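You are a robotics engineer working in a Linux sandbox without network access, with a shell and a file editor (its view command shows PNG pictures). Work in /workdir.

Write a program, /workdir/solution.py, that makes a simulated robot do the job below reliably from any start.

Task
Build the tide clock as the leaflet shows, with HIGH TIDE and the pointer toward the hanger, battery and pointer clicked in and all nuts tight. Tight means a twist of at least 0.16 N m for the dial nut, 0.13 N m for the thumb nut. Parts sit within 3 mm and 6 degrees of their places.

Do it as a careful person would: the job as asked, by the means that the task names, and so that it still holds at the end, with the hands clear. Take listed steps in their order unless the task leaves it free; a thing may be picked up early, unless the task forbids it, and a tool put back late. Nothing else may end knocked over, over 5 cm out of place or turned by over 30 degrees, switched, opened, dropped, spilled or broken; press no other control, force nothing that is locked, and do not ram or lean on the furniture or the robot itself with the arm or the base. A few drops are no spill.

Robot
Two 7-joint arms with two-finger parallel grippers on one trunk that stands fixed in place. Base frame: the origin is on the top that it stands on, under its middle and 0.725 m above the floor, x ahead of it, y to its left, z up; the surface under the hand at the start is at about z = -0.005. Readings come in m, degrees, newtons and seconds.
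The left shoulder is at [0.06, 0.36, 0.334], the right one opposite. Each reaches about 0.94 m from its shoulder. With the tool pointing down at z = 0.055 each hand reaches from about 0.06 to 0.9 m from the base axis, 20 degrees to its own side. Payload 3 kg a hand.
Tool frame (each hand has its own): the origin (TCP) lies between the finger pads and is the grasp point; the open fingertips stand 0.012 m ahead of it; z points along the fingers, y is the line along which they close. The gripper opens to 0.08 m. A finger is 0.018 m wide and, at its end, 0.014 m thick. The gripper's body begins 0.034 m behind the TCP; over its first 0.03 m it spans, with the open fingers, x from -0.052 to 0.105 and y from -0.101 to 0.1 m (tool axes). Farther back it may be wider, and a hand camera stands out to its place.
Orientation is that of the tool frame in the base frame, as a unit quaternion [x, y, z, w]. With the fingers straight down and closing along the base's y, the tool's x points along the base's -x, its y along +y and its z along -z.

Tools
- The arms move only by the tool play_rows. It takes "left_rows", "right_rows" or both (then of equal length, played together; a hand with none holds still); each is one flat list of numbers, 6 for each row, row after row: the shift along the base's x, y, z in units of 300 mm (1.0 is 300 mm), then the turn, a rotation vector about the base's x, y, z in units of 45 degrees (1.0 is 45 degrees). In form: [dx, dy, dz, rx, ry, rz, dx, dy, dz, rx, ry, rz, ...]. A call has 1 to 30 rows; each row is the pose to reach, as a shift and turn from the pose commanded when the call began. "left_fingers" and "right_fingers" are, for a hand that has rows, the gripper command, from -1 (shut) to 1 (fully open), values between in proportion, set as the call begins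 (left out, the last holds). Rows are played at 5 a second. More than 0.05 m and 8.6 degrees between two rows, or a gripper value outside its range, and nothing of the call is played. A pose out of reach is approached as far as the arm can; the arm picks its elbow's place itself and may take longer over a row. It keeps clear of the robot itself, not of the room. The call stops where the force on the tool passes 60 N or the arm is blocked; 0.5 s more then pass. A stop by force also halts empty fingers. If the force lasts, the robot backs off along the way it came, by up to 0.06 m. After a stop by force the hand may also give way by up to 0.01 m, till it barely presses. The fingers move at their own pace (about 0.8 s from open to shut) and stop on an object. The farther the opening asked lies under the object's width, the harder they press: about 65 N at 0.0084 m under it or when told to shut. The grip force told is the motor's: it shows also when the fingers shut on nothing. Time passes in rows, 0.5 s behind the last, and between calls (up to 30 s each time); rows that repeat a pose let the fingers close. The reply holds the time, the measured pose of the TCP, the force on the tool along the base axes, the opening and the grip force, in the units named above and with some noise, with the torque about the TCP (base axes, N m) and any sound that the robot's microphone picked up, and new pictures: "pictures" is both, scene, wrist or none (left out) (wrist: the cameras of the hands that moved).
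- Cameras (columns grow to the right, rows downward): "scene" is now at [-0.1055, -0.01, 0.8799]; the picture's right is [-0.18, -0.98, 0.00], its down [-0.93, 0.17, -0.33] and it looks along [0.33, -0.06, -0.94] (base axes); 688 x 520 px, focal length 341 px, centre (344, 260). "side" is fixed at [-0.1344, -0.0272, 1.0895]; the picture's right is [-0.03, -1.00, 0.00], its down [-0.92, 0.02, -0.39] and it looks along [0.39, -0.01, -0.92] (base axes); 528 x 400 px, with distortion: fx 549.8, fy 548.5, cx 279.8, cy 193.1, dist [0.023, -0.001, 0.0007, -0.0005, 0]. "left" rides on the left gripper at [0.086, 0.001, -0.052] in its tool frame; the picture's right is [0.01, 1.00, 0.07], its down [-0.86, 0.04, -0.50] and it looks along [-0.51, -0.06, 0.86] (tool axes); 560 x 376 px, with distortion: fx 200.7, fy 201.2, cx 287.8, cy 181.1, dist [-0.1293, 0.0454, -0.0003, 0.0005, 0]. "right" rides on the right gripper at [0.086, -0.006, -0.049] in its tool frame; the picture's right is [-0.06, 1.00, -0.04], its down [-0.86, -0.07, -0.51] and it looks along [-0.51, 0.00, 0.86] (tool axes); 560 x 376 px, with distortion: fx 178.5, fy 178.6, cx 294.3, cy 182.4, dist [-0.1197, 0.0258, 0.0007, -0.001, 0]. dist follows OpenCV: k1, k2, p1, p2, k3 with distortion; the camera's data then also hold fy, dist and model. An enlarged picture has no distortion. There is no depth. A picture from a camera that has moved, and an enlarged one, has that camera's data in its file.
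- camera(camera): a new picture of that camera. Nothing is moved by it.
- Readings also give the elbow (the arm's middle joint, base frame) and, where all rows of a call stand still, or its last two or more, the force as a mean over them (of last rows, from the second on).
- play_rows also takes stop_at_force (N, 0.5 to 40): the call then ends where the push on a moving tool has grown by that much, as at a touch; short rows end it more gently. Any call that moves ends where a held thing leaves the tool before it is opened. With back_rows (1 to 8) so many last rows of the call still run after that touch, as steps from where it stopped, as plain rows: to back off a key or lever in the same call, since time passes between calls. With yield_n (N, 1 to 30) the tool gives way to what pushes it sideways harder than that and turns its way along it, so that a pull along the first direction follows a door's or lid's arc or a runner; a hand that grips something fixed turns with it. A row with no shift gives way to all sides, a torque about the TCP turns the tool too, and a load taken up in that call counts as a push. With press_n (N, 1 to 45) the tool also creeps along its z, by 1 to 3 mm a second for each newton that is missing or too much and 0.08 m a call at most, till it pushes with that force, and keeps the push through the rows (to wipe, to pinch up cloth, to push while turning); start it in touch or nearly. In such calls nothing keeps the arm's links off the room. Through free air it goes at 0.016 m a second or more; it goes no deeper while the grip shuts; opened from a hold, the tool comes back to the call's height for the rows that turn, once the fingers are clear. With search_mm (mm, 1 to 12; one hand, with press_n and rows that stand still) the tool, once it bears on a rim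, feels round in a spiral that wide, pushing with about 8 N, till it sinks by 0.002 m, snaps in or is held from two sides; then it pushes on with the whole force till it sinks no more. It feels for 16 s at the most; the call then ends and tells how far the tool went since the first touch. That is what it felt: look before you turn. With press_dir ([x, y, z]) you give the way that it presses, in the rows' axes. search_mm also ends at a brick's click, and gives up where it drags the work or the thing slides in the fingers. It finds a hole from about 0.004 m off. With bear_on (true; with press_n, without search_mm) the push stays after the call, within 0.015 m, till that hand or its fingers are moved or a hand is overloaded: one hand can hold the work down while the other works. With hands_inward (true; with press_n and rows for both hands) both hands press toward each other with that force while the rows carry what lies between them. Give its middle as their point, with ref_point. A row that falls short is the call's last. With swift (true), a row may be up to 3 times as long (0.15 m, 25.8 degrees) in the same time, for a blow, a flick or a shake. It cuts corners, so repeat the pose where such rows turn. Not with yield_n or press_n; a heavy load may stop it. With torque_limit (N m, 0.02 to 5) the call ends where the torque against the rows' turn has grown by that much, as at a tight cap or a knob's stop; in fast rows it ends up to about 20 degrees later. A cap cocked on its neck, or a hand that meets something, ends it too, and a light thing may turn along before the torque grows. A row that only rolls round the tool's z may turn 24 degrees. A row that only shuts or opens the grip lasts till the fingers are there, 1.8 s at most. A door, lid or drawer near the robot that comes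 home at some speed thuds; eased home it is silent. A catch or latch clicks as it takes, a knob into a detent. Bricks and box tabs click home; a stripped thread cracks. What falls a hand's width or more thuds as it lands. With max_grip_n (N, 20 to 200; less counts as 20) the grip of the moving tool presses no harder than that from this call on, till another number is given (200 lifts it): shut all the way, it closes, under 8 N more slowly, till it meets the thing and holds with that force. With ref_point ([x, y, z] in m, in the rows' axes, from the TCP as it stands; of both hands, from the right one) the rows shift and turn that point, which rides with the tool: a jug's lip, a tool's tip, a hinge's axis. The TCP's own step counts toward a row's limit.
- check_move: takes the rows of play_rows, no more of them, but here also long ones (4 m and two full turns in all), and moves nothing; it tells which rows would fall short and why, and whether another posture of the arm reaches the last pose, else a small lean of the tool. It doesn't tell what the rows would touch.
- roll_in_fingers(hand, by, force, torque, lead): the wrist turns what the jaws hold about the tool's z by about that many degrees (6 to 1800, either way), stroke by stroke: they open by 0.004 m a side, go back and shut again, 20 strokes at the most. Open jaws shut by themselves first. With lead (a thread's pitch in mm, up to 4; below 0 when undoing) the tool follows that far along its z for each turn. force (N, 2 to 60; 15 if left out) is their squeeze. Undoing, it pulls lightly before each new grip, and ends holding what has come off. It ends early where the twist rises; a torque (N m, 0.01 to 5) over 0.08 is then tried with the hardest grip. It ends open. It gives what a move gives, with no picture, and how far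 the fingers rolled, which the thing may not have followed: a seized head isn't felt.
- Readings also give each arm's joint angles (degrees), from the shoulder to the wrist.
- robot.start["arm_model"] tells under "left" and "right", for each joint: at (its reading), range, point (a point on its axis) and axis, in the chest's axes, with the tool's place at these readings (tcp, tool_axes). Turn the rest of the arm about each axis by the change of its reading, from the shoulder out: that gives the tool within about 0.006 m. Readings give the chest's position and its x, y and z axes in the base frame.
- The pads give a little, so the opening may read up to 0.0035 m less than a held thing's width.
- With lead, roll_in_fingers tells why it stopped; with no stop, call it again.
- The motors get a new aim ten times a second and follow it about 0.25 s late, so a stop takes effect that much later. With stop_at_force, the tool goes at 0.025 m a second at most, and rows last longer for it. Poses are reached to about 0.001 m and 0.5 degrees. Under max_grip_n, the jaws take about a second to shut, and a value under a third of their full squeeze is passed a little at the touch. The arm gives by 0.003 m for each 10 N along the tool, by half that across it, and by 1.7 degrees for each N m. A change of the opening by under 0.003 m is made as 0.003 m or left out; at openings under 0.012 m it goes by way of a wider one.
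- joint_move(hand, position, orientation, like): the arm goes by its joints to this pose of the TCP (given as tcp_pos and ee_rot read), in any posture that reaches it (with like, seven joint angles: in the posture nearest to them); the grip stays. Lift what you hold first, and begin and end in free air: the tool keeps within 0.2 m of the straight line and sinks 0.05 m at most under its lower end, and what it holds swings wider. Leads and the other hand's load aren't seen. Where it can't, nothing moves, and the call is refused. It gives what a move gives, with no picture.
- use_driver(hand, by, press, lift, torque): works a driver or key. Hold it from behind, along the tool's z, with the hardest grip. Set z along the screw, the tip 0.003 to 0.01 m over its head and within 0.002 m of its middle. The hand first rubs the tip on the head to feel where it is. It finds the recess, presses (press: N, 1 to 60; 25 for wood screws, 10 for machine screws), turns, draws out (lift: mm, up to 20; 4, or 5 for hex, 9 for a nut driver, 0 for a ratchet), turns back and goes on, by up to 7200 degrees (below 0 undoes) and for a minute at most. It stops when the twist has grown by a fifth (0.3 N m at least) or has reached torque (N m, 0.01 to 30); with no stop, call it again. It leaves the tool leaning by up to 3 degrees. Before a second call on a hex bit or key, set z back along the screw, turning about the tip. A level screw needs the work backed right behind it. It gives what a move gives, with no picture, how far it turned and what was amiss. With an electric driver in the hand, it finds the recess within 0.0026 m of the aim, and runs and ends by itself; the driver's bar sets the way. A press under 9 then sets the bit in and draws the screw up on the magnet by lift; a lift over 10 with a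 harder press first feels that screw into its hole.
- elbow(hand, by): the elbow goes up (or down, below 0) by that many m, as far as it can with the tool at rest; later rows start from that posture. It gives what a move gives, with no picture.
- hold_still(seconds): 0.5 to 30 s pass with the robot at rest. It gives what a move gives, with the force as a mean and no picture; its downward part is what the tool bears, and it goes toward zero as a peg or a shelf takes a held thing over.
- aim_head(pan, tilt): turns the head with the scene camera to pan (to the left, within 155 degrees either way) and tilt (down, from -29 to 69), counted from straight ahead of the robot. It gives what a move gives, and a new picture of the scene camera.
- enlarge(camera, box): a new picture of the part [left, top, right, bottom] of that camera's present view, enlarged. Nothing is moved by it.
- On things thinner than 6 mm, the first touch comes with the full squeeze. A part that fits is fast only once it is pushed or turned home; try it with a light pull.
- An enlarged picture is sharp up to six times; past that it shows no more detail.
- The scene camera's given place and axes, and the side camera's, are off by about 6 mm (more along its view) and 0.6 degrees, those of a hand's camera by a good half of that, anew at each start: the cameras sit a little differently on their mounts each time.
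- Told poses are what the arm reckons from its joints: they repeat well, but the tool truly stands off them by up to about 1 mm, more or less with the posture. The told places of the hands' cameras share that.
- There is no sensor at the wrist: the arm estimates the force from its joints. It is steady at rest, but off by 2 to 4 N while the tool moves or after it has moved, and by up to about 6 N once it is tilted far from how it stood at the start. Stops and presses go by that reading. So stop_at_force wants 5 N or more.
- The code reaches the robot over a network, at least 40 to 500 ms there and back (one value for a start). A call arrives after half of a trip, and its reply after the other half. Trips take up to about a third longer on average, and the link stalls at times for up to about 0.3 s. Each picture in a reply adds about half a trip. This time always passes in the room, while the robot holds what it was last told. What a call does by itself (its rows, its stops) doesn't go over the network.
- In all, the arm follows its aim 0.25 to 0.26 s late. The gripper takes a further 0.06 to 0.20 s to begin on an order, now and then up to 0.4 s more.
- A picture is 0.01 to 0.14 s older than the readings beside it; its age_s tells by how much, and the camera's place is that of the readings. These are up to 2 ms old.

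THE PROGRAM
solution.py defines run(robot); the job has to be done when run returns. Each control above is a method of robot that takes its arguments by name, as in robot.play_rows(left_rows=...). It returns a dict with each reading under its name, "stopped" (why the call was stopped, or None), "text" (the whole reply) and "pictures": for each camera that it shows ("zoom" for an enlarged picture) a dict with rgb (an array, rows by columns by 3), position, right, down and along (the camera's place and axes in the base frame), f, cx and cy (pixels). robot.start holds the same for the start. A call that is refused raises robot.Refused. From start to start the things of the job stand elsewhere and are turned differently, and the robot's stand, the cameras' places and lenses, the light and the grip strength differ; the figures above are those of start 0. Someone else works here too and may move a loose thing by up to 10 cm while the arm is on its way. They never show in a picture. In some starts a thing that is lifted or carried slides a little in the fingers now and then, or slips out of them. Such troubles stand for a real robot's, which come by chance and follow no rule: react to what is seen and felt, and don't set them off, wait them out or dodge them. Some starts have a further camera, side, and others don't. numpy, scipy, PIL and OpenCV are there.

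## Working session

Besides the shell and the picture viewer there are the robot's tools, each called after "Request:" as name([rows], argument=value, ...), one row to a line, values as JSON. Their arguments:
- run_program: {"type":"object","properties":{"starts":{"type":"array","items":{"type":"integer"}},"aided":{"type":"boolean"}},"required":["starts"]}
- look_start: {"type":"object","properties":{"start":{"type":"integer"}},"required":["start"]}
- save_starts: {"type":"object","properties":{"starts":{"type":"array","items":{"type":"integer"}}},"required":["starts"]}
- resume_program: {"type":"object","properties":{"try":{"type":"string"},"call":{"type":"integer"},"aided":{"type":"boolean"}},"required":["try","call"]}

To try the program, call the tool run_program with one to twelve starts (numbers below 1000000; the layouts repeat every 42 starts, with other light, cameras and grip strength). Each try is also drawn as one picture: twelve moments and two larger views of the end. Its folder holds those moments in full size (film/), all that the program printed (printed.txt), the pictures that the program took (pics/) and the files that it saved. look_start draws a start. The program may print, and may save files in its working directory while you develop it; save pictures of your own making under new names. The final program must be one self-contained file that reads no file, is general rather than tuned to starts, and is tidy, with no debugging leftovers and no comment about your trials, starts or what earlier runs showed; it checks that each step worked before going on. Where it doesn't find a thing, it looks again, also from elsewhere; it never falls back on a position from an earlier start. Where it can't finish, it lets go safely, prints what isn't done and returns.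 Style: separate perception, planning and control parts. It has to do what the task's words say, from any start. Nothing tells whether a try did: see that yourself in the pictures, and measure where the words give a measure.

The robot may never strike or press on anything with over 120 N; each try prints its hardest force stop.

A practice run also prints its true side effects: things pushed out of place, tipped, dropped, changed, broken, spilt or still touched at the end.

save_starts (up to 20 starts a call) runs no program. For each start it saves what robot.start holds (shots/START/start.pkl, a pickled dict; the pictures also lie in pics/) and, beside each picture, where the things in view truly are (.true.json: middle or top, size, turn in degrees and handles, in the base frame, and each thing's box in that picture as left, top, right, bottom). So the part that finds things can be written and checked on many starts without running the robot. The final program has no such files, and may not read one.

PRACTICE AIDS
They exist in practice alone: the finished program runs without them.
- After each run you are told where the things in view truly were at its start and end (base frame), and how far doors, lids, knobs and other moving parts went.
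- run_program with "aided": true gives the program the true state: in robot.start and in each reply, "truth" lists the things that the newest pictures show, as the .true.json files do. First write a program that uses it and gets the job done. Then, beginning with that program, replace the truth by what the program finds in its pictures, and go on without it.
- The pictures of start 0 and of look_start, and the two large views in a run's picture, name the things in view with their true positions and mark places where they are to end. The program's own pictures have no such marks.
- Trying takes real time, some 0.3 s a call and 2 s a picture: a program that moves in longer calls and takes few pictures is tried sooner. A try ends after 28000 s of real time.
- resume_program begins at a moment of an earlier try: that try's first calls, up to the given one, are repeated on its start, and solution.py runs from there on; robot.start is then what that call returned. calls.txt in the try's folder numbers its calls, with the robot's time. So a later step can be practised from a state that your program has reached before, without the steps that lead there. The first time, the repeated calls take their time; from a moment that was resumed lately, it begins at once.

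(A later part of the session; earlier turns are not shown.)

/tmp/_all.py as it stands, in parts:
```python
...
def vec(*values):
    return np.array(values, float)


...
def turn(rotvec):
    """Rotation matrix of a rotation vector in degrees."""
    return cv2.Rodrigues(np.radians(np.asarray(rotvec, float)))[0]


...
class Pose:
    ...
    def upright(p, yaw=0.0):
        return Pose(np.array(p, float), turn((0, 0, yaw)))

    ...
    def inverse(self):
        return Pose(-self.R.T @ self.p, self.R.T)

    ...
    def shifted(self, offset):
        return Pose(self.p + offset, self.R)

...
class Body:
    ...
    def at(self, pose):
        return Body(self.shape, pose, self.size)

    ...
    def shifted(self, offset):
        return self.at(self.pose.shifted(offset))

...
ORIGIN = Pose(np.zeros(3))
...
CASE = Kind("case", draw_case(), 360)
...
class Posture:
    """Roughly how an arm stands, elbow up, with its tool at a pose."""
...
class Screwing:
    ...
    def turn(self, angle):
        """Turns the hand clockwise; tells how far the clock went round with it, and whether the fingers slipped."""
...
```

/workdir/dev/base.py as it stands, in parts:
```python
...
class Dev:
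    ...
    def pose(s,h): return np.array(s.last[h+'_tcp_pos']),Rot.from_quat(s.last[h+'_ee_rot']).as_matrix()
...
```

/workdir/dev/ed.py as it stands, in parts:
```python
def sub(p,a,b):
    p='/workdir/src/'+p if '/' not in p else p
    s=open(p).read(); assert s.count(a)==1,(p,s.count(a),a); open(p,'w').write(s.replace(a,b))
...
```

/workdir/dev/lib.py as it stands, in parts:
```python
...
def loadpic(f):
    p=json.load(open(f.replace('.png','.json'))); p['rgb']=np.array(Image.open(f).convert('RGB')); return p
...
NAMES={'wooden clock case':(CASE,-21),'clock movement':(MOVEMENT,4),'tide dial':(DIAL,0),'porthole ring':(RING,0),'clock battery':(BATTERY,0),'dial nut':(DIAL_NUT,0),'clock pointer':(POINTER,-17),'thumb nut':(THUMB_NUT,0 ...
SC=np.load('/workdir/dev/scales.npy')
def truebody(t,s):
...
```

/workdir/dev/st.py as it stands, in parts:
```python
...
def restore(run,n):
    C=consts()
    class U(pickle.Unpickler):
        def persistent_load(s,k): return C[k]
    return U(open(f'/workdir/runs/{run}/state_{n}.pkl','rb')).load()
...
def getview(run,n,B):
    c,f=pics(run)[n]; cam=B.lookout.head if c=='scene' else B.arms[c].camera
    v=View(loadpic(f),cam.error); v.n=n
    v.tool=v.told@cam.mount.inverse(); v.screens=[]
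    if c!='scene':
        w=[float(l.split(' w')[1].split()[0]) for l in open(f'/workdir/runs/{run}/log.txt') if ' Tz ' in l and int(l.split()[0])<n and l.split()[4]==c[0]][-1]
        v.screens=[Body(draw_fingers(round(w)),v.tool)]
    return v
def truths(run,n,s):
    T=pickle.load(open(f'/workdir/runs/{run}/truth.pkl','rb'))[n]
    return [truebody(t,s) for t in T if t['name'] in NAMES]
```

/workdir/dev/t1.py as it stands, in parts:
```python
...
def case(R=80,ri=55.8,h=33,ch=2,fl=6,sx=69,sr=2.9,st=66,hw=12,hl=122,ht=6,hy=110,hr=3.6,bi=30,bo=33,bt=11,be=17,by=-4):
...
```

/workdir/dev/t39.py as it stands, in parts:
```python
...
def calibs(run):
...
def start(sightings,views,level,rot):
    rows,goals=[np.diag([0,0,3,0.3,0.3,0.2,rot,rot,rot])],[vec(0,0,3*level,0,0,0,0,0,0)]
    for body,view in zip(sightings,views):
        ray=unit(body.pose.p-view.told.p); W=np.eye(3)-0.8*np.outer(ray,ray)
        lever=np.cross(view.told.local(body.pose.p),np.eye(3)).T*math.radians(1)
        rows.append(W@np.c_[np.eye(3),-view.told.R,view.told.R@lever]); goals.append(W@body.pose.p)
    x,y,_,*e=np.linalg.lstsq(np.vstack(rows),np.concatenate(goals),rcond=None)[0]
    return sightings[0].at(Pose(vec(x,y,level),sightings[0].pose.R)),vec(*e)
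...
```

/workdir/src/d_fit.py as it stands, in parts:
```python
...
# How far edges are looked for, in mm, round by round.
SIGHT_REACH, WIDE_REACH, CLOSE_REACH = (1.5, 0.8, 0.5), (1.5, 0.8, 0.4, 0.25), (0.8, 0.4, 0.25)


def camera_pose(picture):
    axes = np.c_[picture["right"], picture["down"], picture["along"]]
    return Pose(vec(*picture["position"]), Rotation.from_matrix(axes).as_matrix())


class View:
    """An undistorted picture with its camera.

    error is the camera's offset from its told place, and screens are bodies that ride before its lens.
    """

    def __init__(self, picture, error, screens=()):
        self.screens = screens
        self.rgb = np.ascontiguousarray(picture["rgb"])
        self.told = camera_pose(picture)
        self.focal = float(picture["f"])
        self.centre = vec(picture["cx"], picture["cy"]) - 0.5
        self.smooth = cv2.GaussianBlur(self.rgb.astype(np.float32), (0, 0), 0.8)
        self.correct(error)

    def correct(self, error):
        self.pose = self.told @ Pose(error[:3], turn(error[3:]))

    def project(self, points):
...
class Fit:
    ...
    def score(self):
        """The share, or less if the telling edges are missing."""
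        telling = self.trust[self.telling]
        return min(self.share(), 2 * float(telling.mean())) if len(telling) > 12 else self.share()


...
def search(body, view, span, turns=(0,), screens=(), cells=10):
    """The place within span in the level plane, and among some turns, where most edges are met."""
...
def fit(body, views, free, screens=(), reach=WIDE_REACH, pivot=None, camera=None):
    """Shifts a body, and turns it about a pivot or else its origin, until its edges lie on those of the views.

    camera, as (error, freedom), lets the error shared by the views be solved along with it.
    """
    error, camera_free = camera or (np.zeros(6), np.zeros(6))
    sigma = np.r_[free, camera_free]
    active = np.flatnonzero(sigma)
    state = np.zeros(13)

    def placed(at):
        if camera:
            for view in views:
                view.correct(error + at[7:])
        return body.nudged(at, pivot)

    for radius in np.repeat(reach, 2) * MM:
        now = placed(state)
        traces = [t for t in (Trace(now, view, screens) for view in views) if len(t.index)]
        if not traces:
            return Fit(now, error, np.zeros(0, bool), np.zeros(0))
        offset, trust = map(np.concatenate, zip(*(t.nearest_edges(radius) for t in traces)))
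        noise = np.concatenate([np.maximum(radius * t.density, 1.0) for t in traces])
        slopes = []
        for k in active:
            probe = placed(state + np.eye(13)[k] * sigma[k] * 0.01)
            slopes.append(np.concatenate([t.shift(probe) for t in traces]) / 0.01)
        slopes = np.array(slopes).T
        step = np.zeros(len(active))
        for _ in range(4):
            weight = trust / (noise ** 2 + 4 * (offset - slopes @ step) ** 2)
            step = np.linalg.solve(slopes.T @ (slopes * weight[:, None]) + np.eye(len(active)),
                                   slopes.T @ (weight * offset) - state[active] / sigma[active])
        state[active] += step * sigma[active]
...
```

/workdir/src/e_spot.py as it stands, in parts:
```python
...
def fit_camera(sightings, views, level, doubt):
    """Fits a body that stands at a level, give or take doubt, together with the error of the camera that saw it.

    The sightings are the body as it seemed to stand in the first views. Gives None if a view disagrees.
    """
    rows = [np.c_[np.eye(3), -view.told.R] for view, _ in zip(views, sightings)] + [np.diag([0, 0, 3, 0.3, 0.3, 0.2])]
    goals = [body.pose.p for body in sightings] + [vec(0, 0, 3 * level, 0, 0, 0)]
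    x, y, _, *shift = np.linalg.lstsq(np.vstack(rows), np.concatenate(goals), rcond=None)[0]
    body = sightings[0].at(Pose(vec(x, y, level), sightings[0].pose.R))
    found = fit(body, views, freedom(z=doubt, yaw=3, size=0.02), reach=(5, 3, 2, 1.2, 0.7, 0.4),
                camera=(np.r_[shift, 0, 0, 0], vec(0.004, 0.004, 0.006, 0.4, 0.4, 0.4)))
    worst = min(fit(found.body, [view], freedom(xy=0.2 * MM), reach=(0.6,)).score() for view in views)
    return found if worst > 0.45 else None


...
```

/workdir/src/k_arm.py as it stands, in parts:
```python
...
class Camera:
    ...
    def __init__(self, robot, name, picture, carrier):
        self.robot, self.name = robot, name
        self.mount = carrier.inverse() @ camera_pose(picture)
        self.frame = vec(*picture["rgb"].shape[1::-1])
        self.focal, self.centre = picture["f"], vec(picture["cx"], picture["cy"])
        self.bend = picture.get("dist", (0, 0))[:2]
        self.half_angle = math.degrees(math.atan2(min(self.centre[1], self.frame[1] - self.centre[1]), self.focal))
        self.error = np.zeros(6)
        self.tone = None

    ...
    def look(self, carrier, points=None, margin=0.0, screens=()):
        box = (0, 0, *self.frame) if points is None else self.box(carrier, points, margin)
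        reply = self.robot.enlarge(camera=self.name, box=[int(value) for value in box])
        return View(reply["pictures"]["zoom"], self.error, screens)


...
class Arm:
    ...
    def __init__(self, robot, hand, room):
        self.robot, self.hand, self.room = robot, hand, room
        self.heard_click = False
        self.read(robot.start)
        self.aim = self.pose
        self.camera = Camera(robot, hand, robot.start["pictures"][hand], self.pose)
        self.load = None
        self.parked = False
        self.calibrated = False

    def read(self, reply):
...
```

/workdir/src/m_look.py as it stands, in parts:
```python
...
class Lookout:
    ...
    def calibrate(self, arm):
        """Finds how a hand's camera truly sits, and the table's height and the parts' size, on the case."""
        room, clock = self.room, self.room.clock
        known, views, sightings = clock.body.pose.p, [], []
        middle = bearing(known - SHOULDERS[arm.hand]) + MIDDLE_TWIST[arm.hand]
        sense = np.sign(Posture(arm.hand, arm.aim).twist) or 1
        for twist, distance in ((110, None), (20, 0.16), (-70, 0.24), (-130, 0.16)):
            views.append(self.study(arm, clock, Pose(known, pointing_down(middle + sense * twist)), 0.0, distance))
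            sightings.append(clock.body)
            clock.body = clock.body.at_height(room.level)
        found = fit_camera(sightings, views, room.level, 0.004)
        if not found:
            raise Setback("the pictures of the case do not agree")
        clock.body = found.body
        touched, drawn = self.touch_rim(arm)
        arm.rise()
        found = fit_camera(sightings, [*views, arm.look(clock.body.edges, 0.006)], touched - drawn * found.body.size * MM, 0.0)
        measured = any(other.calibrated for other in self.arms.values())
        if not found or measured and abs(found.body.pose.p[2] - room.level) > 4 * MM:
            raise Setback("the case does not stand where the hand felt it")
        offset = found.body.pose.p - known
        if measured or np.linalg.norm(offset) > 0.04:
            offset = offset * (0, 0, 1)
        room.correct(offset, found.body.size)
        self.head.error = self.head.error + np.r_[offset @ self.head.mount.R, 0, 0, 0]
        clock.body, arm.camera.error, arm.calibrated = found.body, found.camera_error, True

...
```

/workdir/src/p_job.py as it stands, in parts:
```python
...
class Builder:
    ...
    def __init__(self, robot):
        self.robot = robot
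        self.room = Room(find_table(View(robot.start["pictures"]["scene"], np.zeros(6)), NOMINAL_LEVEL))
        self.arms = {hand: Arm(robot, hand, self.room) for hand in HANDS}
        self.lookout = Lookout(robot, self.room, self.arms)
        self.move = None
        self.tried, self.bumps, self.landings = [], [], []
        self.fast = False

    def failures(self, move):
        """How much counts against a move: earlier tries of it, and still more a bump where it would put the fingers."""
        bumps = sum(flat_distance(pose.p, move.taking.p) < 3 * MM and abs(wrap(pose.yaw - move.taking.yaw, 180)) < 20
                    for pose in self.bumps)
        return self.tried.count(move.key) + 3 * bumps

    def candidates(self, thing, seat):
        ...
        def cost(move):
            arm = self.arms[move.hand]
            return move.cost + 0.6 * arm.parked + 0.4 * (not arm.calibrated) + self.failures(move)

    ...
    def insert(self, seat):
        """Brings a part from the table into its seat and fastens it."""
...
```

```bash
cd /workdir && cp -r src /tmp/src_before_lean && cat > /tmp/e.py <<'E'
import sys; sys.path.insert(0,'/workdir/dev')
from ed import *
sub('src/d_fit.py','''CLOSE_REACH = (1.5, 0.8, 0.5), (1.5, 0.8, 0.4, 0.25), (0.8, 0.4, 0.25)
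''','''CLOSE_REACH = (1.5, 0.8, 0.5), (1.5, 0.8, 0.4, 0.25), (0.8, 0.4, 0.25)
# A camera's error is its shift and turn on its mount, and then the lean of its carrier about the base's x and y.
NO_ERROR, LIKELY_ERROR = np.zeros(8), vec(0.004, 0.004, 0.006, 0.4, 0.4, 0.4, 0.3, 0.3)
''')
sub('src/d_fit.py','''    error is the camera's offset from its told place, and screens are bodies that ride before its lens.
    """

    def __init__(self, picture, error, screens=()):
        self.screens = screens
''','''    The camera rides on a carrier, and stands off its told place by an error; screens are bodies that ride before its lens.
    """

    def __init__(self, picture, error=NO_ERROR, carrier=ORIGIN, screens=()):
        self.carrier, self.screens = carrier, screens
''')
sub('src/d_fit.py','''        self.pose = self.told @ Pose(error[:3], turn(error[3:]))
''','''        mounted = self.told @ Pose(error[:3], turn(error[3:6]))
        self.pose = Pose(self.carrier.p, turn((*error[6:], 0))) @ mounted.shifted(-self.carrier.p)
''')
sub('src/d_fit.py','camera or (np.zeros(6), np.zeros(6))','camera or (NO_ERROR, NO_ERROR)')
sub('src/d_fit.py','state = np.zeros(13)','state = np.zeros(len(sigma))')
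sub('src/d_fit.py','placed(state + np.eye(13)[k] * sigma[k] * 0.01)','placed(state + np.diag(sigma)[k] * 0.01)')
sub('src/k_arm.py','self.error = np.zeros(6)','self.error = NO_ERROR')
sub('src/k_arm.py','self.error, screens)','self.error, carrier, screens)')
sub('src/m_look.py','np.r_[offset @ self.head.mount.R, 0, 0, 0]','np.r_[offset @ self.head.mount.R, NO_ERROR[3:]]')
sub('src/p_job.py','View(robot.start["pictures"]["scene"], np.zeros(6))','View(robot.start["pictures"]["scene"])')
sub('src/e_spot.py','camera=(np.r_[shift, 0, 0, 0], vec(0.004, 0.004, 0.006, 0.4, 0.4, 0.4)))','camera=(np.r_[shift, NO_ERROR[3:]], LIKELY_ERROR))')
sub('dev/st.py','''    v=View(loadpic(f),cam.error); v.n=n
    v.tool=v.told@cam.mount.inverse(); v.screens=[]''','''    p=loadpic(f); tool=camera_pose(p)@cam.mount.inverse()
    v=View(p,np.r_[cam.error,0,0][:8],tool); v.n=n
    v.tool=tool; v.screens=[]''')
E
python /tmp/e.py; sed -i 's/np.zeros(6)/np.zeros(8)/' dev/lib.py; grep -n "^ORIGIN" src/*.py; cd dev; cat > t46.py <<'E'
exec(open('t39.py').read().split('for run in sys.argv')[0])
for run in sys.argv[1:]:
  for c in list(calibs(run))[:2]:
    st=max(int(f.split('_')[-1][:-4]) for f in glob.glob(f'/workdir/runs/{run}/state_*') if int(f.split('_')[-1][:-4])<=c['n'])
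    try:
        B=restore(run,st)[0]; room=B.room
        views=[getview(run,n,B) for n in [s[0] for s in c['s']]+[c['end']]]
    except Exception as e: continue
    size=float(re.search(r'size(\S+)',c['line'])[1])
    T=[t for t in truths(run,c['s'][0][0],size) if t is not None]
    T=[t[1] if isinstance(t,tuple) else t for t in T]
    T=[t for t in T if t.shape is CASE.shape][0]
    S=[room.clock.body.at(Pose.upright(p,y)) for _,p,y in c['s']]
    o=[]
    for lean in (1e-4,0.3):
        LIKELY_ERROR[6:]=lean
        f0=fit_camera(S,views[:-1],room.level,0.004)
        f=fit_camera(S,views,c['level'],0)
        o.append('%s %s'%(f0 and np.round((f0.body.pose.p-T.pose.p)*1e3,1),f and '%s s%.4f %s sc%.2f'%(np.round((f.body.pose.p-T.pose.p)[:2]*1e3,1),f.body.size,np.round(f.camera_error*[1e3,1e3,1e3,1,1,1,1,1],1),f.score())))
    print(run,c['line'].split()[3][0],o[0],'\n               ',o[1],flush=True)
E
(python t46.py $(cd ../runs; ls -d 051_* ) 048_start91 049_start83 049_start58 > /tmp/ca.txt 2>&1 &  python t46.py $(cd ../runs; ls -d 050_*) > /tmp/cb.txt 2>&1; wait); cat /tmp/ca.txt /tmp/cb.txt | tr -s ' '
```

```text
src/c_models.py:1:ORIGIN = Pose(np.zeros(3))
051_start105 r [-0.4 0.2 2.5] [-0.5 0.1] s1.0567 [-1.6 2.3 -2.8 -0.1 0.1 -0.2 -0. 0. ] sc0.85 
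 [-0.5 0.1 2.8] [-0.5 0.1] s1.0567 [-1.6 2.3 -2.8 -0.1 0.1 -0.2 -0. 0. ] sc0.85
051_start105 l [0.6 0.2 1.6] [0.7 0.2] s1.0572 [ 1.4 -2.4 3.8 -0.3 -0.2 0.2 -0. 0. ] sc0.84 
 [ 0.3 -0.1 1. ] [ 0.4 -0.1] s1.0575 [ 1.1 -2.2 3.8 -0.2 -0.1 -0. -0.1 0.1] sc0.85
051_start111 r [0.3 0.6 1.1] [0.3 0.7] s0.9336 [ 0.3 -1.7 3.6 -0.1 -0.2 -0.1 -0. 0. ] sc0.84 
 [-0. 0.4 0.5] [-0.1 0.7] s0.9337 [ 0.4 -1.6 3.5 -0.1 -0.2 -0.2 -0. 0.2] sc0.85
051_start111 l [ 1. 0.3 -1. ] [0.9 0.3] s0.9364 [ 3.1 0.1 3.5 -0.1 0. 0. -0. 0. ] sc0.59 
 [ 0.9 0.1 -0.9] [ 0.8 -0.1] s0.9370 [ 3.2 0.4 3.4 0. 0. -0.1 -0.2 0.1] sc0.59
051_start112 r [-1. -1.1 2.1] [-1.1 -1. ] s0.9689 [ 3. -1.2 -2.5 -0.1 -0.3 0.2 0. -0. ] sc0.83 
 [-0.9 -1. 2.3] [-1. -1.] s0.9689 [ 2.9 -1.3 -2.5 -0.2 -0.3 0.2 0. -0.1] sc0.84
051_start112 l [-0.5 -0.9 2.2] [-0.5 -0.8] s0.9671 [-1.1 -0.5 0.8 0.4 0. -0.5 0. 0. ] sc0.83 
 [-0.6 -0.8 2.4] [-0.6 -0.7] s0.9670 [-1.1 -0.5 0.8 0.4 0. -0.5 0. 0. ] sc0.83
051_start113 r [-0.2 -0.5 -0.7] [-0.2 -0.4] s0.9507 [-2.7 4.6 3.1 -0.2 -0.2 -0. 0. -0. ] sc0.83 
 [-0.3 -0.1 -0.2] [-0.4 -0. ] s0.9502 [-2.6 4.9 3.2 -0.1 -0.4 0.3 0.2 0.1] sc0.84
051_start113 l [-0.3 -2.6 4.6] None 
 [0.2 0.6 3.8] [0.8 0.6] s0.9616 [ 0.7 5.1 -2.1 -0.3 0.2 -0.1 0.9 -0.6] sc0.72
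051_start71 r [-0.5 0.1 1.6] [-0.5 0. ] s0.9580 [-1.1 0.1 -0.3 0.1 -0.1 0.2 -0. 0. ] sc0.83 
 [-0.8 -0.1 1. ] [-0.8 -0.1] s0.9587 [-1.2 0.2 -0.4 0.1 -0. 0.1 -0. 0.2] sc0.84
051_start71 l [ 0.3 0.2 -0.2] [0.3 0.1] s0.9562 [-1.6 0.7 -2.5 -0.1 0. 0. -0. -0. ] sc0.82 
 [ 0.5 0.4 -0.3] [ 0.7 -0. ] s0.9555 [-1.4 0.6 -2.4 -0.1 -0.1 0.1 -0. -0.2] sc0.83
048_start91 r [ 0.7 -0.4 2.3] [ 0.8 -0.4] s1.0702 [ 1.1 2.3 -4.8 0.3 -0.2 -0.3 0. 0. ] sc0.86 
 [ 0.6 -0.1 2.4] [ 0.6 -0.1] s1.0695 [ 1.3 2.5 -4.6 0.3 -0.2 -0.2 0.1 0.1] sc0.87
048_start91 l [-0.5 0.5 -0.1] [-0.5 0.5] s1.0728 [-1.1 4.2 -0.4 -0.3 -0.1 -0. 0. -0. ] sc0.60 
 [-0.4 0.6 -0.1] [-0.4 0.6] s1.0725 [-1. 4.1 -0.4 -0.3 -0.1 -0. 0. -0. ] sc0.60
049_start83 r [ 0.1 0.4 -0.9] [0.1 0.3] s0.9850 [ 1.7 1. -7.5 -0.2 0.1 -0.2 0. 0. ] sc0.85 
 [-0.2 0.5 0.1] [-0.2 0.4] s0.9855 [ 1.8 1.3 -7.6 -0.1 0.1 -0.2 0.1 0.1] sc0.85
049_start83 l [ 0.1 -0.4 -0.3] [ 0.2 -0.5] s0.9820 [-0.2 -0.7 6.2 0.2 0.3 -0.5 0. 0. ] sc0.59 
 [-0.2 -0.1 -0. ] [-0.2 -0. ] s0.9848 [-0.4 -0.2 5.7 0.2 0.3 -0.2 0.1 0.1] sc0.59
049_start58 r [-0.2 -0.1 2.7] [-0.2 -0.1] s1.0435 [-3. 4.5 4.9 -0.2 -0. -0.4 -0. 0. ] sc0.86 
 [-0.7 -0.3 1.7] [-0.6 -0.2] s1.0429 [-3. 4.6 5. -0.2 -0. -0.5 -0.1 0.2] sc0.87
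049_start58 l [0.2 0.4 2. ] [0.3 0.4] s1.0472 [ 0.8 1.9 0.7 -0.1 0. -0. 0. 0. ] sc0.84 
 [0.2 0.4 2. ] [0.2 0.4] s1.0469 [ 0.8 1.9 0.8 -0.1 0.1 -0. 0. 0. ] sc0.84
050_start105 r [-0.5 0.3 1.8] [-0.4 0.3] s1.0570 [-1.2 2.5 -3. -0.1 -0. -0.2 -0. 0. ] sc0.85 
 [-0.8 0.3 2.1] [-0.8 0.3] s1.0572 [-1.1 2.7 -3. -0. -0. -0.3 0. 0.1] sc0.85
050_start105 l [0.5 0.3 0.1] [0.6 0.2] s1.0568 [ 1.4 -2.2 4.2 -0.2 -0.2 -0. -0. 0. ] sc0.83 
 [0. 0.2 0.5] [ 0.1 -0. ] s1.0573 [ 1.1 -2.1 4.1 -0.2 -0.1 -0.2 -0.1 0.2] sc0.85
050_start106 r [ 0. 0.6 -3.9] [0.1 0.6] s1.0194 [-2.9 1.3 0.8 -0.1 0.4 0.1 -0. 0. ] sc0.85 
 [ 0.1 0.4 -4.9] [0.1 0.3] s1.0189 [-2.7 1.2 0.9 -0.1 0.3 0.1 -0.2 0. ] sc0.87
050_start106 l [-0.2 0.2 -1.8] [-0.1 0.1] s1.0172 [-0.3 -1.2 3.6 0.2 -0.1 -0.2 -0. -0. ] sc0.83 
 [-0.1 0.1 -1.3] [ 0. -0.] s1.0178 [-0.1 -1.3 3.5 0.2 -0.2 -0.2 -0.1 -0.1] sc0.83
050_start110 l [0. 0.1 0.4] [0. 0.] s0.9818 [ 1.6 -0.7 3.1 0.1 -0. 0.1 0. -0. ] sc0.89 
 [0.1 0.1 0.4] [0.1 0.1] s0.9816 [ 1.5 -0.7 3.1 0.1 -0. 0.1 0. -0. ] sc0.89
050_start110 r [-0.2 -0.2 0.5] [-0.3 -0.2] s0.9807 [ 0.4 -3.2 -3.2 -0.5 -0.3 0.1 -0. -0. ] sc0.73 
 [-0.2 -0.2 0.5] [-0.2 -0.3] s0.9806 [ 0.4 -3.3 -3.2 -0.5 -0.3 0.1 -0. -0. ] sc0.73
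050_start71 r [-0.7 0.3 1.6] [-0.8 0.3] s0.9558 [-0.4 0.1 0.3 0.2 -0.5 0.8 -0. 0. ] sc0.84 
 [-0.9 0.1 1. ] [-0.9 0.2] s0.9559 [-0.5 0.1 0.3 0.2 -0.4 0.7 -0. 0. ] sc0.85
050_start74 l [ 0.1 0.3 -0.4] [0. 0.2] s1.0131 [-0.1 1.3 -2.8 0.3 -0.1 0. 0. -0. ] sc0.85 
 [ 0.2 0.3 -0.3] [0.2 0.2] s1.0132 [-0.1 1.2 -2.8 0.3 -0.1 -0. 0. -0. ] sc0.85
050_start74 r [0.4 0.1 0.2] [0.4 0.1] s1.0090 [ 0.9 0. -4. 0.2 0.3 -0.4 -0. 0. ] sc0.85 
 [ 0.3 -0.1 -0.9] [ 0.3 -0.1] s1.0098 [ 1.1 -0.1 -4.2 0.1 0.2 -0.4 -0.1 0. ] sc0.85
050_start77 l [ 0. -0.4 -2.5] [-0. -0.2] s0.9951 [-0.5 1.1 -0.7 -0.2 -0.1 -0.1 -0. -0. ] sc0.88 
 [ 0.1 -0.5 -2.6] [ 0. -0.4] s0.9952 [-0.4 1.1 -0.8 -0.2 -0.1 -0.1 -0.1 -0. ] sc0.89
050_start77 r [ 0.2 -0.2 -0.3] [ 0.2 -0.1] s0.9900 [ 3.1 -0.3 -6.6 0.2 0. 0.1 0. -0. ] sc0.79 
 [ 0.4 -0.2 0.1] [ 0.5 -0.2] s0.9898 [ 2.7 -0.3 -6.6 0.2 0.2 -0. 0. -0.1] sc0.80
050_start81 r [ 0.3 -0.4 -1.4] [ 0.4 -0.3] s1.0249 [ 0.3 -2.4 2.2 0.3 -0.2 0.3 0. 0. ] sc0.85 
 [ 0.3 -0.3 -1.2] [ 0.3 -0.2] s1.0250 [ 0.3 -2.3 2.2 0.3 -0.2 0.4 0. 0. ] sc0.86
050_start81 l [ 0.2 -0.5 -0.6] [ 0.2 -0.4] s1.0259 [ 3.4 -1.2 -2.4 0.1 -0.4 0.6 -0. 0. ] sc0.84 
 [ 0.1 -0.7 -0.2] [ 0.1 -0.6] s1.0256 [ 3.4 -1.1 -2.3 0.1 -0.3 0.5 -0.1 0.1] sc0.85
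050_start84 l [0.9 0.8 0.8] [1.1 0.6] s0.9250 [ 3.9 -1.4 -8.2 -0.4 -0.2 0.2 0. -0. ] sc0.84 
 [1.2 0.9 0.9] [1.4 0.8] s0.9250 [ 3.8 -1.6 -8.2 -0.4 -0.2 0.3 0.1 -0.1] sc0.85
050_start84 r [0.6 0.1 0.5] [0.6 0.1] s0.9227 [-0.9 -0.7 0.7 -0.2 -0. -0.2 0. 0. ] sc0.76 
 [0.5 0.2 0.8] [0.4 0.2] s0.9227 [-1. -0.7 0.7 -0.2 0. -0.1 0.1 0.1] sc0.76
050_start94 r [-0.2 -0.1 -0.9] [-0.2 -0.1] s1.0392 [ 0.5 -3. 1.8 0.3 -0.3 -0.5 0. -0. ] sc0.84 
 [-0.1 -0.1 -0.9] [-0.1 -0.1] s1.0392 [ 0.6 -3. 1.8 0.3 -0.4 -0.5 0. -0.1] sc0.84
050_start94 l [-0. -0.1 0. ] [-0.1 -0.2] s1.0395 [-0.2 3.2 1.7 0.2 0.1 -0.3 -0. -0. ] sc0.78 
 [-0. -0.4 0.1] [-0. -0.5] s1.0381 [-0.1 3.3 2. 0.2 0.1 -0.3 -0.1 -0. ] sc0.78
050_start97 l [-0. 0. -0.1] [ 0.2 -0.1] s0.9603 [ 0.1 -3.9 7. -0.4 -0.3 0.8 -0. -0. ] sc0.85 
 [-0. -0. 0.1] [ 0.3 -0.2] s0.9603 [-0.1 -3.9 7. -0.4 -0.2 0.6 -0. -0.1] sc0.86
050_start97 r [-0.8 0.5 -0.5] [-0.7 0.4] s0.9563 [-1.7 4.1 2.6 0.1 -0.1 -0.1 0. 0. ] sc0.76 
 [-1. 0.7 -0.2] [-0.9 0.6] s0.9566 [-1.8 4.2 2.5 0.1 -0. -0.2 0.1 0.1] sc0.77
```

```bash
cd /workdir && cat > /tmp/e.py <<'E'
import sys; sys.path.insert(0,'/workdir/dev')
from ed import *
sub('src/k_arm.py','''        self.calibrated = False
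''','''        self.calibrated, self.calibrations = False, 0
''')
sub('src/m_look.py','''        """Finds how a hand's camera truly sits, and the table's height and the parts' size, on the case."""
''','''        """Finds how a hand's camera truly sits, and the table's height and the parts' size, on the case.

        Each new attempt looks from other sides.
        """
''')
sub('src/m_look.py','''        sense = np.sign(Posture(arm.hand, arm.aim).twist) or 1
''','''        sense = (np.sign(Posture(arm.hand, arm.aim).twist) or 1) * (-0.85) ** (arm.calibrations % 4)
        arm.calibrations += 1
''')
sub('src/p_job.py','0.4 * (not arm.calibrated) + self.failures(move)','(0.4 + arm.calibrations) * (not arm.calibrated) + self.failures(move)')
E
python /tmp/e.py; awk 'length>130' src/*.py; python build.py dev/x_log.py; ./lf 051_start111 0 800 | grep -n "FORCE\|60" | grep -i "stopped" | awk '{ if ($0 ~ /F \[/) print }' | awk -F'F \\[' '{split($2,a," "); if (a[3]+0>30 || a[1]+0>30 || a[2]+0>30 || a[1]+0<-30 || a[2]+0<-30) print}' | head; grep -n "60 N\|force" runs/051_start111/printed.txt | head
```

```text
(no output)
```

```bash
cd /workdir && grep "stopped" runs/051_start111/log.txt | cut -c1-260 | sed 's/q \[[^]]*\]//' | tail -22
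```

```text
 41   74   . play_ r 25 [400.3 53.6 37.0] F [-2.0 -1.1 -1.5] Tz -0.03 w0.0  stopped in row 16 (right hand): FORCE
 42   75   . play_ r 1 [400.2 53.5 37.0] F [-2.7 0.1 -1.6] Tz -0.09 w0.0  stops so far: 1, the hardest at 60 N | stopped in row 1 (right hand): the force on the tool passed its limit at 60 N (the readings are from after the stop
 43   77   . play_ r 12 [400.2 53.5 37.0] F [-2.9 0.4 -1.6] Tz -0.11 w0.0  stops so far: 1, the hardest at 60 N | stopped in row 3 (right hand): FORCE
 72  111   . play_ r 11 [387.2 115.6 37.9] F [-0.7 0.1 0.6] Tz 0.03 w5.7  stops so far: 1, the hardest at 60 N | stopped in row 10 (right hand): FORCE
105  151   . play_ r 16 [381.2 142.0 30.7] F [-0.5 -0.2 -2.3] Tz -0.05 w11.4  stops so far: 1, the hardest at 60 N | stopped in row 11 (right hand): FORCE
107  153   . play_ r 7 [381.3 142.1 29.6] F [-0.8 -0.5 -1.2] Tz -0.09 w11.4  stops so far: 1, the hardest at 60 N | stopped in row 4 (right hand): FORCE
116  168   . play_ r 9 [368.1 129.3 35.6] F [-2.0 1.4 1.2] Tz -0.08 w0.0  heard: snap | stops so far: 1, the hardest at 60 N | stopped in row 9 (right hand): FORCE
146  208   . play_ r 27 [426.0 73.3 42.2] F [-2.2 -1.1 -1.4] Tz 0.08 w2.4  stops so far: 1, the hardest at 60 N | stopped in row 27 (right hand): FORCE
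179  247   . play_ r 24 [386.4 115.5 46.9] F [-1.1 1.1 0.1] Tz 0.03 w14.4  stops so far: 1, the hardest at 60 N | stopped in row 18 (right hand): FORCE
316  442   . play_ l 25 [375.0 55.9 48.6] F [1.8 -0.1 0.3] Tz 0.02 w0.0  stops so far: 1, the hardest at 60 N | stopped in row 13 (left hand): FORCE
343  475   . play_ l 14 [386.4 119.0 54.1] F [1.4 -0.5 0.6] Tz -0.01 w10.5  stops so far: 1, the hardest at 60 N | stopped in row 12 (left hand): FORCE
393  543   . play_ r 7 [351.5 171.8 42.1] F [-0.6 -1.1 -2.3] Tz 0.19 w21.6  stops so far: 1, the hardest at 60 N | stopped in row 7 (right hand): FORCE
426  580   . play_ r 19 [332.3 82.2 65.9] F [-1.1 0.0 0.8] Tz 0.08 w17.4  stops so far: 1, the hardest at 60 N | stopped in row 13 (right hand): FORCE
618  818   . play_ r 19 [461.3 73.0 65.6] F [-0.4 -1.7 -0.5] Tz -0.08 w18.3  stops so far: 1, the hardest at 60 N | stopped in row 13 (right hand): FORCE
```

```bash
cd /workdir && W=200 ./lf 051_start111 38 48; grep -n "TOUCH_FORCE\b.*=\|^GIVE" src/*.py
```

```text
 38   66   . r 11 [394.9 73.2 97.5] F [0.5 -0.7 -1.0] Tz -0.06 w0.0 
 39   68   . r 8 [399.2 53.1 82.1] F [-0.2 -1.5 -1.0] Tz 0.01 w0.0 
 40   70   . r 2 [399.3 53.3 55.5] F [-0.5 -1.9 -0.7] Tz 0.03 w0.0 
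 41   74   . r 25 [400.3 53.6 37.0] F [-2.0 -1.1 -1.5] Tz -0.03 w0.0 stopped in row 16 (right hand): FORCE
 42   75   . r 1 [400.2 53.5 37.0] F [-2.7 0.1 -1.6] Tz -0.09 w0.0 stops so far: 1, the hardest at 60 N | stopped in row 1 (right hand): the force on the tool passed its limit at 60 N
 43   77   . r 12 [400.2 53.5 37.0] F [-2.9 0.4 -1.6] Tz -0.11 w0.0 stops so far: 1, the hardest at 60 N | stopped in row 3 (right hand): FORCE
 44   78   . r 1 [400.4 53.7 36.9] F [-4.0 -1.2 3.3] Tz -0.1 w0.0 stops so far: 1, the hardest at 60 N
 45   79   . r 2 [399.3 52.9 81.7] F [0.1 -0.4 -0.6] Tz 0.0 w0.0 stops so far: 1, the hardest at 60 N
 46   79   calib right [0.3 -1.7 3.6] [-0.12 -0.23 -0.12] size0.9336 level-5.9 ['0.85', '0.86', '0.84', '0.87', '0.88', '0.85', '0.86', '0.84'] ERR[0.3 0.7 0.1] y-0.1
 47   79   . check right ok
 48   79   . check right ok
 48   79 >> study  movement    real107
src/k_arm.py:5:GIVE = vec(0.15, 0.15, 0.3) * MM  # how far an arm with its tool pointing down yields for each newton
src/k_arm.py:6:TOUCH_FORCE, GUARD_FORCE = 6.0, 10.0
```

Request:
run_program(starts=[113,155,114,115,116,117,118,119,120,121], aided=true)

```text
start 113: the program ran to its end; ended at 821 s after 605 calls; force stops 1, the hardest at 60 N; side effects: none; picture: runs/053_start113/film.png
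truly, at the start (base frame, m): wooden clock case middle [0.162, 0.117, 0.026], turned -10.0 degrees; clock movement middle [0.347, 0.164, 0.017], turned 28.0 degrees; tide dial middle [0.371, 0.376, 0.0], turned -106.0 degrees; porthole ring middle [0.359, -0.326, 0.003], turned 146.0 degrees; clock battery middle [0.24, 0.291, 0.007], turned -93.0 degrees; dial nut middle [0.113, -0.119, -0.001], turned 173.0 degrees; clock pointer middle [0.184, -0.262, 0.001], turned -40.0 degrees; thumb nut middle [0.306, -0.178, 0.001], turned -50.0 degrees; thumb nut middle [0.307, -0.009, 0.001], turned 125.0 degrees; leaflet middle [0.583, 0.102, 0.137], turned -88.0 degrees
truly, at the end (base frame, m): wooden clock case middle [0.163, 0.116, 0.026], turned -12.0 degrees; clock movement middle [0.158, 0.093, 0.023], turned -12.0 degrees; tide dial middle [0.159, 0.097, 0.032], turned -11.0 degrees; porthole ring middle [0.359, -0.326, 0.003], turned 146.0 degrees; clock battery middle [0.155, 0.078, 0.018], turned -12.0 degrees; dial nut middle [0.159, 0.097, 0.037], turned -24.0 degrees; clock pointer middle [0.178, 0.08, 0.032], turned 13.0 degrees; thumb nut middle [0.306, -0.178, 0.001], turned -50.0 degrees; thumb nut middle [0.307, -0.009, 0.001], turned 125.0 degrees
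[322] Setback: row 8 steps farther than a row can; nothing moved
[422] Setback: the pointer is not in its place
[452] Setback: no hand can get at the pointer
[481] Setback: no hand can get at the pointer
[510] Setback: no hand can get at the pointer
[539] Setback: no hand can get at the pointer
[568] Setback: no hand can get at the pointer
[597] Setback: no hand can get at the pointer
[605] Not done: pointer, ring, first thumb nut, second thumb nut

start 155: the program ran to its end; ended at 1167 s after 968 calls; force stops 0; side effects: none; picture: runs/053_start155/film.png
truly, at the start (base frame, m): wooden clock case middle [0.162, 0.117, 0.026], turned -10.0 degrees; clock movement middle [0.347, 0.164, 0.017], turned 28.0 degrees; tide dial middle [0.371, 0.376, 0.0], turned -106.0 degrees; porthole ring middle [0.359, -0.325, 0.003], turned 146.0 degrees; clock battery middle [0.239, 0.291, 0.007], turned -93.0 degrees; dial nut middle [0.113, -0.119, -0.001], turned 173.0 degrees; clock pointer middle [0.184, -0.262, 0.001], turned -40.0 degrees; thumb nut middle [0.306, -0.178, 0.001], turned -50.0 degrees; thumb nut middle [0.307, -0.009, 0.001], turned 125.0 degrees; leaflet middle [0.583, 0.102, 0.137], turned -88.0 degrees
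truly, at the end (base frame, m): wooden clock case middle [0.147, 0.112, 0.026], turned -123.0 degrees; clock movement middle [0.126, 0.126, 0.023], turned -123.0 degrees; tide dial middle [0.129, 0.124, 0.032], turned -121.0 degrees; porthole ring middle [0.129, 0.124, 0.036], turned 57.0 degrees; clock battery middle [0.113, 0.134, 0.018], turned -123.0 degrees; dial nut middle [0.13, 0.124, 0.033], turned 125.0 degrees; clock pointer middle [0.143, 0.115, 0.045], turned -123.0 degrees; thumb nut middle [0.094, 0.068, 0.051], turned -48.0 degrees; thumb nut middle [0.165, 0.179, 0.051], turned -165.0 degrees
[25] Setback: row 2 steps farther than a row can; nothing moved
[106] Setback: the right hand was stopped on its way up: stopped in row 3 (right hand): the held thing left the tool; the commanded pose is now the measured one
[968] The tide clock is built.

start 114: the program ran to its end; ended at 1049 s after 902 calls; force stops 0; side effects: none; picture: runs/053_start114/film.png
truly, at the start (base frame, m): wooden clock case middle [0.337, -0.063, 0.035], turned -77.0 degrees; clock movement middle [0.197, 0.045, 0.025], turned -25.0 degrees; tide dial middle [0.404, 0.167, 0.006], turned 153.0 degrees; porthole ring middle [0.358, -0.294, 0.009], turned 77.0 degrees; clock battery middle [0.157, 0.139, 0.007], turned -65.0 degrees; dial nut middle [0.242, -0.379, 0.004], turned -152.0 degrees; clock pointer middle [0.272, -0.457, 0.006], turned 153.0 degrees; thumb nut middle [0.258, -0.241, 0.006], turned -111.0 degrees; thumb nut middle [0.467, -0.156, 0.006], turned -30.0 degrees; leaflet middle [0.63, -0.054, 0.125], turned -87.0 degrees
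truly, at the end (base frame, m): wooden clock case middle [0.359, -0.095, 0.035], turned -148.0 degrees; clock movement middle [0.345, -0.072, 0.032], turned -148.0 degrees; tide dial middle [0.348, -0.076, 0.041], turned -147.0 degrees; porthole ring middle [0.347, -0.076, 0.046], turned 31.0 degrees; clock battery middle [0.336, -0.057, 0.026], turned -148.0 degrees; dial nut middle [0.347, -0.076, 0.042], turned 38.0 degrees; clock pointer middle [0.357, -0.091, 0.055], turned -148.0 degrees; thumb nut middle [0.284, -0.115, 0.063], turned 88.0 degrees; thumb nut middle [0.409, -0.037, 0.063], turned -161.0 degrees
[127] Setback: the right hand was stopped on its way up: stopped in row 4 (right hand): the held thing left the tool; the commanded pose is now the measured one
[902] The tide clock is built.

start 115: the program ran to its end; ended at 1344 s after 878 calls; force stops 0; side effects: none; picture: runs/053_start115/film.png
truly, at the start (base frame, m): wooden clock case middle [0.36, -0.083, 0.026], turned 97.0 degrees; clock movement middle [0.096, -0.023, 0.016], turned -112.0 degrees; tide dial middle [0.405, 0.157, -0.002], turned -7.0 degrees; porthole ring middle [0.31, -0.366, 0.001], turned 179.0 degrees; clock battery middle [0.383, -0.234, -0.001], turned 137.0 degrees; dial nut middle [0.163, -0.485, -0.004], turned 42.0 degrees; clock pointer middle [0.243, 0.085, -0.002], turned 10.0 degrees; thumb nut middle [0.156, -0.116, -0.002], turned 174.0 degrees; thumb nut middle [0.213, -0.285, -0.002], turned -93.0 degrees; leaflet middle [0.586, -0.158, 0.122], turned -100.0 degrees
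truly, at the end (base frame, m): wooden clock case middle [0.384, 0.03, 0.026], turned 96.0 degrees; clock movement middle [0.409, 0.032, 0.023], turned 96.0 degrees; tide dial middle [0.405, 0.031, 0.032], turned 98.0 degrees; porthole ring middle [0.405, 0.032, 0.036], turned -84.0 degrees; clock battery middle [0.427, 0.034, 0.017], turned 96.0 degrees; dial nut middle [0.405, 0.032, 0.033], turned 33.0 degrees; clock pointer middle [0.388, 0.03, 0.046], turned 96.0 degrees; thumb nut middle [0.413, -0.039, 0.053], turned -7.0 degrees; thumb nut middle [0.398, 0.103, 0.053], turned 33.0 degrees
[195] Setback: the dial nut does not show where it was seen
[492] Setback: the ring has slipped in the fingers
[878] The tide clock is built.

start 116: the program ran to its end; ended at 1218 s after 1146 calls; force stops 0; side effects: none; picture: runs/053_start116/film.png
truly, at the start (base frame, m): wooden clock case middle [0.389, -0.195, 0.028], turned 9.0 degrees; clock movement middle [0.359, 0.039, 0.018], turned -153.0 degrees; tide dial middle [0.427, 0.179, 0.0], turned 61.0 degrees; porthole ring middle [0.467, -0.443, 0.004], turned -89.0 degrees; clock battery middle [0.216, -0.118, 0.001], turned 9.0 degrees; clock pointer middle [0.28, 0.041, 0.001], turned -178.0 degrees; thumb nut middle [0.261, -0.409, 0.001], turned -168.0 degrees; thumb nut middle [0.256, -0.277, 0.001], turned 153.0 degrees; leaflet middle [0.633, -0.061, 0.126], turned -93.0 degrees
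truly, at the end (base frame, m): wooden clock case middle [0.342, -0.21, 0.028], turned -148.0 degrees; clock movement middle [0.329, -0.189, 0.025], turned -148.0 degrees; tide dial middle [0.331, -0.192, 0.034], turned -146.0 degrees; porthole ring middle [0.33, -0.193, 0.038], turned -148.0 degrees; clock battery middle [0.32, -0.174, 0.02], turned -149.0 degrees; clock pointer middle [0.341, -0.207, 0.048], turned -146.0 degrees; thumb nut middle [0.271, -0.229, 0.054], turned 124.0 degrees; thumb nut middle [0.39, -0.155, 0.054], turned 120.0 degrees
[1063] Setback: the clock has moved away under the hand
[1146] The tide clock is built.

start 117: the program ran to its end; ended at 1813 s after 1315 calls; force stops 0; side effects: none; picture: runs/053_start117/film.png
truly, at the start (base frame, m): wooden clock case middle [0.365, 0.005, 0.03], turned 84.0 degrees; clock movement middle [0.208, 0.047, 0.022], turned 159.0 degrees; tide dial middle [0.428, 0.208, 0.005], turned 11.0 degrees; porthole ring middle [0.542, -0.332, 0.008], turned -6.0 degrees; clock battery middle [0.375, -0.147, 0.006], turned -112.0 degrees; dial nut middle [0.378, -0.386, 0.004], turned 126.0 degrees; clock pointer middle [0.248, 0.206, 0.012], turned -171.0 degrees; thumb nut middle [0.315, -0.377, 0.006], turned 125.0 degrees; thumb nut middle [0.27, -0.088, 0.006], turned 160.0 degrees; leaflet middle [0.657, -0.004, 0.125], turned -80.0 degrees
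truly, at the end (base frame, m): wooden clock case middle [0.364, 0.008, 0.03], turned 79.0 degrees; clock movement middle [0.387, 0.004, 0.028], turned 78.0 degrees; tide dial middle [0.384, 0.004, 0.036], turned 78.0 degrees; porthole ring middle [0.542, -0.332, 0.008], turned -6.0 degrees; clock battery middle [0.402, 0.001, 0.023], turned 77.0 degrees; dial nut middle [0.383, 0.005, 0.037], turned 2.0 degrees; clock pointer middle [0.436, -0.157, 0.004], turned 47.0 degrees; thumb nut middle [0.315, -0.377, 0.006], turned 125.0 degrees; thumb nut middle [0.27, -0.088, 0.006], turned 160.0 degrees
[373] Setback: the right hand did not get through: stopped in row 5 (right hand): the held thing left the tool; the commanded pose is now the measured one
[460] Setback: the fingers met something above the pointer
[582] Setback: the fingers met something above the pointer
[647] Setback: the fingers met something above the pointer
[772] Setback: the fingers met something above the pointer
[960] Setback: the fingers met something above the pointer
[1173] Setback: the pointer cannot be taken so that it fits
[1308] Setback: the pointer cannot be taken so that it fits
[1315] Not done: pointer, ring, first thumb nut, second thumb nut

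start 118: the program ran to its end; ended at 1069 s after 920 calls; force stops 0; side effects: none; picture: runs/053_start118/film.png
truly, at the start (base frame, m): wooden clock case middle [0.317, -0.029, 0.031], turned -92.0 degrees; clock movement middle [0.106, -0.132, 0.021], turned -119.0 degrees; tide dial middle [0.265, 0.211, 0.003], turned -70.0 degrees; porthole ring middle [0.269, -0.521, 0.006], turned 90.0 degrees; clock battery middle [0.17, 0.128, 0.004], turned -112.0 degrees; dial nut middle [0.516, -0.281, 0.001], turned 33.0 degrees; clock pointer middle [0.219, -0.272, 0.003], turned -148.0 degrees; thumb nut middle [0.337, -0.214, 0.003], turned -134.0 degrees; thumb nut middle [0.141, -0.029, 0.003], turned -50.0 degrees; leaflet middle [0.554, 0.106, 0.126], turned -73.0 degrees
truly, at the end (base frame, m): wooden clock case middle [0.316, -0.015, 0.031], turned 140.0 degrees; clock movement middle [0.332, 0.004, 0.028], turned 140.0 degrees; tide dial middle [0.33, 0.001, 0.037], turned 141.0 degrees; porthole ring middle [0.33, 0.002, 0.041], turned 140.0 degrees; clock battery middle [0.343, 0.017, 0.022], turned 140.0 degrees; dial nut middle [0.33, 0.001, 0.038], turned -78.0 degrees; clock pointer middle [0.318, -0.013, 0.05], turned 140.0 degrees; thumb nut middle [0.276, 0.047, 0.058], turned 105.0 degrees; thumb nut middle [0.384, -0.044, 0.058], turned -84.0 degrees
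[468] Setback: the right hand was stopped on its way up: stopped in row 4 (right hand): the held thing left the tool; the commanded pose is now the measured one
[920] The tide clock is built.

start 119: the program ran to its end; ended at 1126 s after 856 calls; force stops 0; side effects: none; picture: runs/053_start119/film.png
truly, at the start (base frame, m): wooden clock case middle [0.329, 0.069, 0.031], turned -75.0 degrees; clock movement middle [0.479, 0.379, 0.022], turned 89.0 degrees; tide dial middle [0.411, -0.136, 0.004], turned -151.0 degrees; porthole ring middle [0.441, 0.247, 0.008], turned -76.0 degrees; clock battery middle [0.242, 0.284, 0.006], turned -93.0 degrees; dial nut middle [0.086, -0.215, 0.003], turned 166.0 degrees; clock pointer middle [0.174, -0.246, 0.005], turned -78.0 degrees; thumb nut middle [0.301, -0.298, 0.005], turned -49.0 degrees; thumb nut middle [0.502, 0.082, 0.005], turned 105.0 degrees; leaflet middle [0.666, 0.034, 0.142], turned -97.0 degrees
truly, at the end (base frame, m): wooden clock case middle [0.332, 0.062, 0.031], turned 141.0 degrees; clock movement middle [0.348, 0.082, 0.029], turned 140.0 degrees; tide dial middle [0.345, 0.079, 0.037], turned 141.0 degrees; porthole ring middle [0.345, 0.079, 0.042], turned 141.0 degrees; clock battery middle [0.359, 0.095, 0.024], turned 141.0 degrees; dial nut middle [0.346, 0.079, 0.039], turned 65.0 degrees; clock pointer middle [0.335, 0.066, 0.051], turned 140.0 degrees; thumb nut middle [0.293, 0.122, 0.058], turned 63.0 degrees; thumb nut middle [0.398, 0.035, 0.058], turned -125.0 degrees
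[545] Setback: the clock has moved away under the hand
[856] The tide clock is built.

start 120: the program ran to its end; ended at 1033 s after 850 calls; force stops 0; side effects: none; picture: runs/053_start120/film.png
truly, at the start (base frame, m): wooden clock case middle [0.372, 0.023, 0.027], turned 163.0 degrees; clock movement middle [0.186, 0.025, 0.017], turned -80.0 degrees; tide dial middle [0.341, 0.284, -0.002], turned -16.0 degrees; porthole ring middle [0.513, -0.329, 0.002], turned -92.0 degrees; clock battery middle [0.164, 0.257, 0.0], turned -63.0 degrees; dial nut middle [0.149, -0.084, -0.003], turned 148.0 degrees; clock pointer middle [0.176, -0.251, -0.001], turned -61.0 degrees; thumb nut middle [0.223, -0.188, -0.001], turned 143.0 degrees; thumb nut middle [0.404, -0.137, -0.001], turned 48.0 degrees; leaflet middle [0.597, 0.094, 0.123], turned -78.0 degrees
truly, at the end (base frame, m): wooden clock case middle [0.369, 0.026, 0.027], turned 149.0 degrees; clock movement middle [0.383, 0.048, 0.024], turned 148.0 degrees; tide dial middle [0.38, 0.045, 0.033], turned 148.0 degrees; porthole ring middle [0.38, 0.045, 0.038], turned -32.0 degrees; clock battery middle [0.392, 0.064, 0.018], turned 149.0 degrees; dial nut middle [0.381, 0.045, 0.035], turned 82.0 degrees; clock pointer middle [0.371, 0.03, 0.047], turned 148.0 degrees; thumb nut middle [0.318, 0.083, 0.055], turned 42.0 degrees; thumb nut middle [0.442, 0.007, 0.055], turned -19.0 degrees
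[850] The tide clock is built.

start 121: the program ran to its end; ended at 1086 s after 921 calls; force stops 0; side effects: none; picture: runs/053_start121/film.png
truly, at the start (base frame, m): wooden clock case middle [0.392, -0.057, 0.029], turned 179.0 degrees; clock movement middle [0.193, 0.074, 0.02], turned 93.0 degrees; tide dial middle [0.466, 0.241, 0.001], turned 48.0 degrees; porthole ring middle [0.302, -0.235, 0.005], turned -83.0 degrees; clock battery middle [0.221, 0.179, 0.002], turned -77.0 degrees; dial nut middle [0.212, -0.404, 0.0], turned -176.0 degrees; clock pointer middle [0.28, -0.481, 0.002], turned -141.0 degrees; thumb nut middle [0.116, -0.051, 0.002], turned 167.0 degrees; thumb nut middle [0.088, -0.206, 0.002], turned 120.0 degrees; leaflet middle [0.633, -0.082, 0.13], turned -100.0 degrees
truly, at the end (base frame, m): wooden clock case middle [0.387, -0.07, 0.029], turned 162.0 degrees; clock movement middle [0.395, -0.046, 0.026], turned 162.0 degrees; tide dial middle [0.394, -0.05, 0.035], turned 162.0 degrees; porthole ring middle [0.393, -0.05, 0.04], turned -18.0 degrees; clock battery middle [0.401, -0.029, 0.021], turned 162.0 degrees; dial nut middle [0.394, -0.05, 0.036], turned -142.0 degrees; clock pointer middle [0.389, -0.066, 0.049], turned 162.0 degrees; thumb nut middle [0.461, -0.072, 0.056], turned 23.0 degrees; thumb nut middle [0.327, -0.028, 0.056], turned 76.0 degrees
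[921] The tide clock is built.
```

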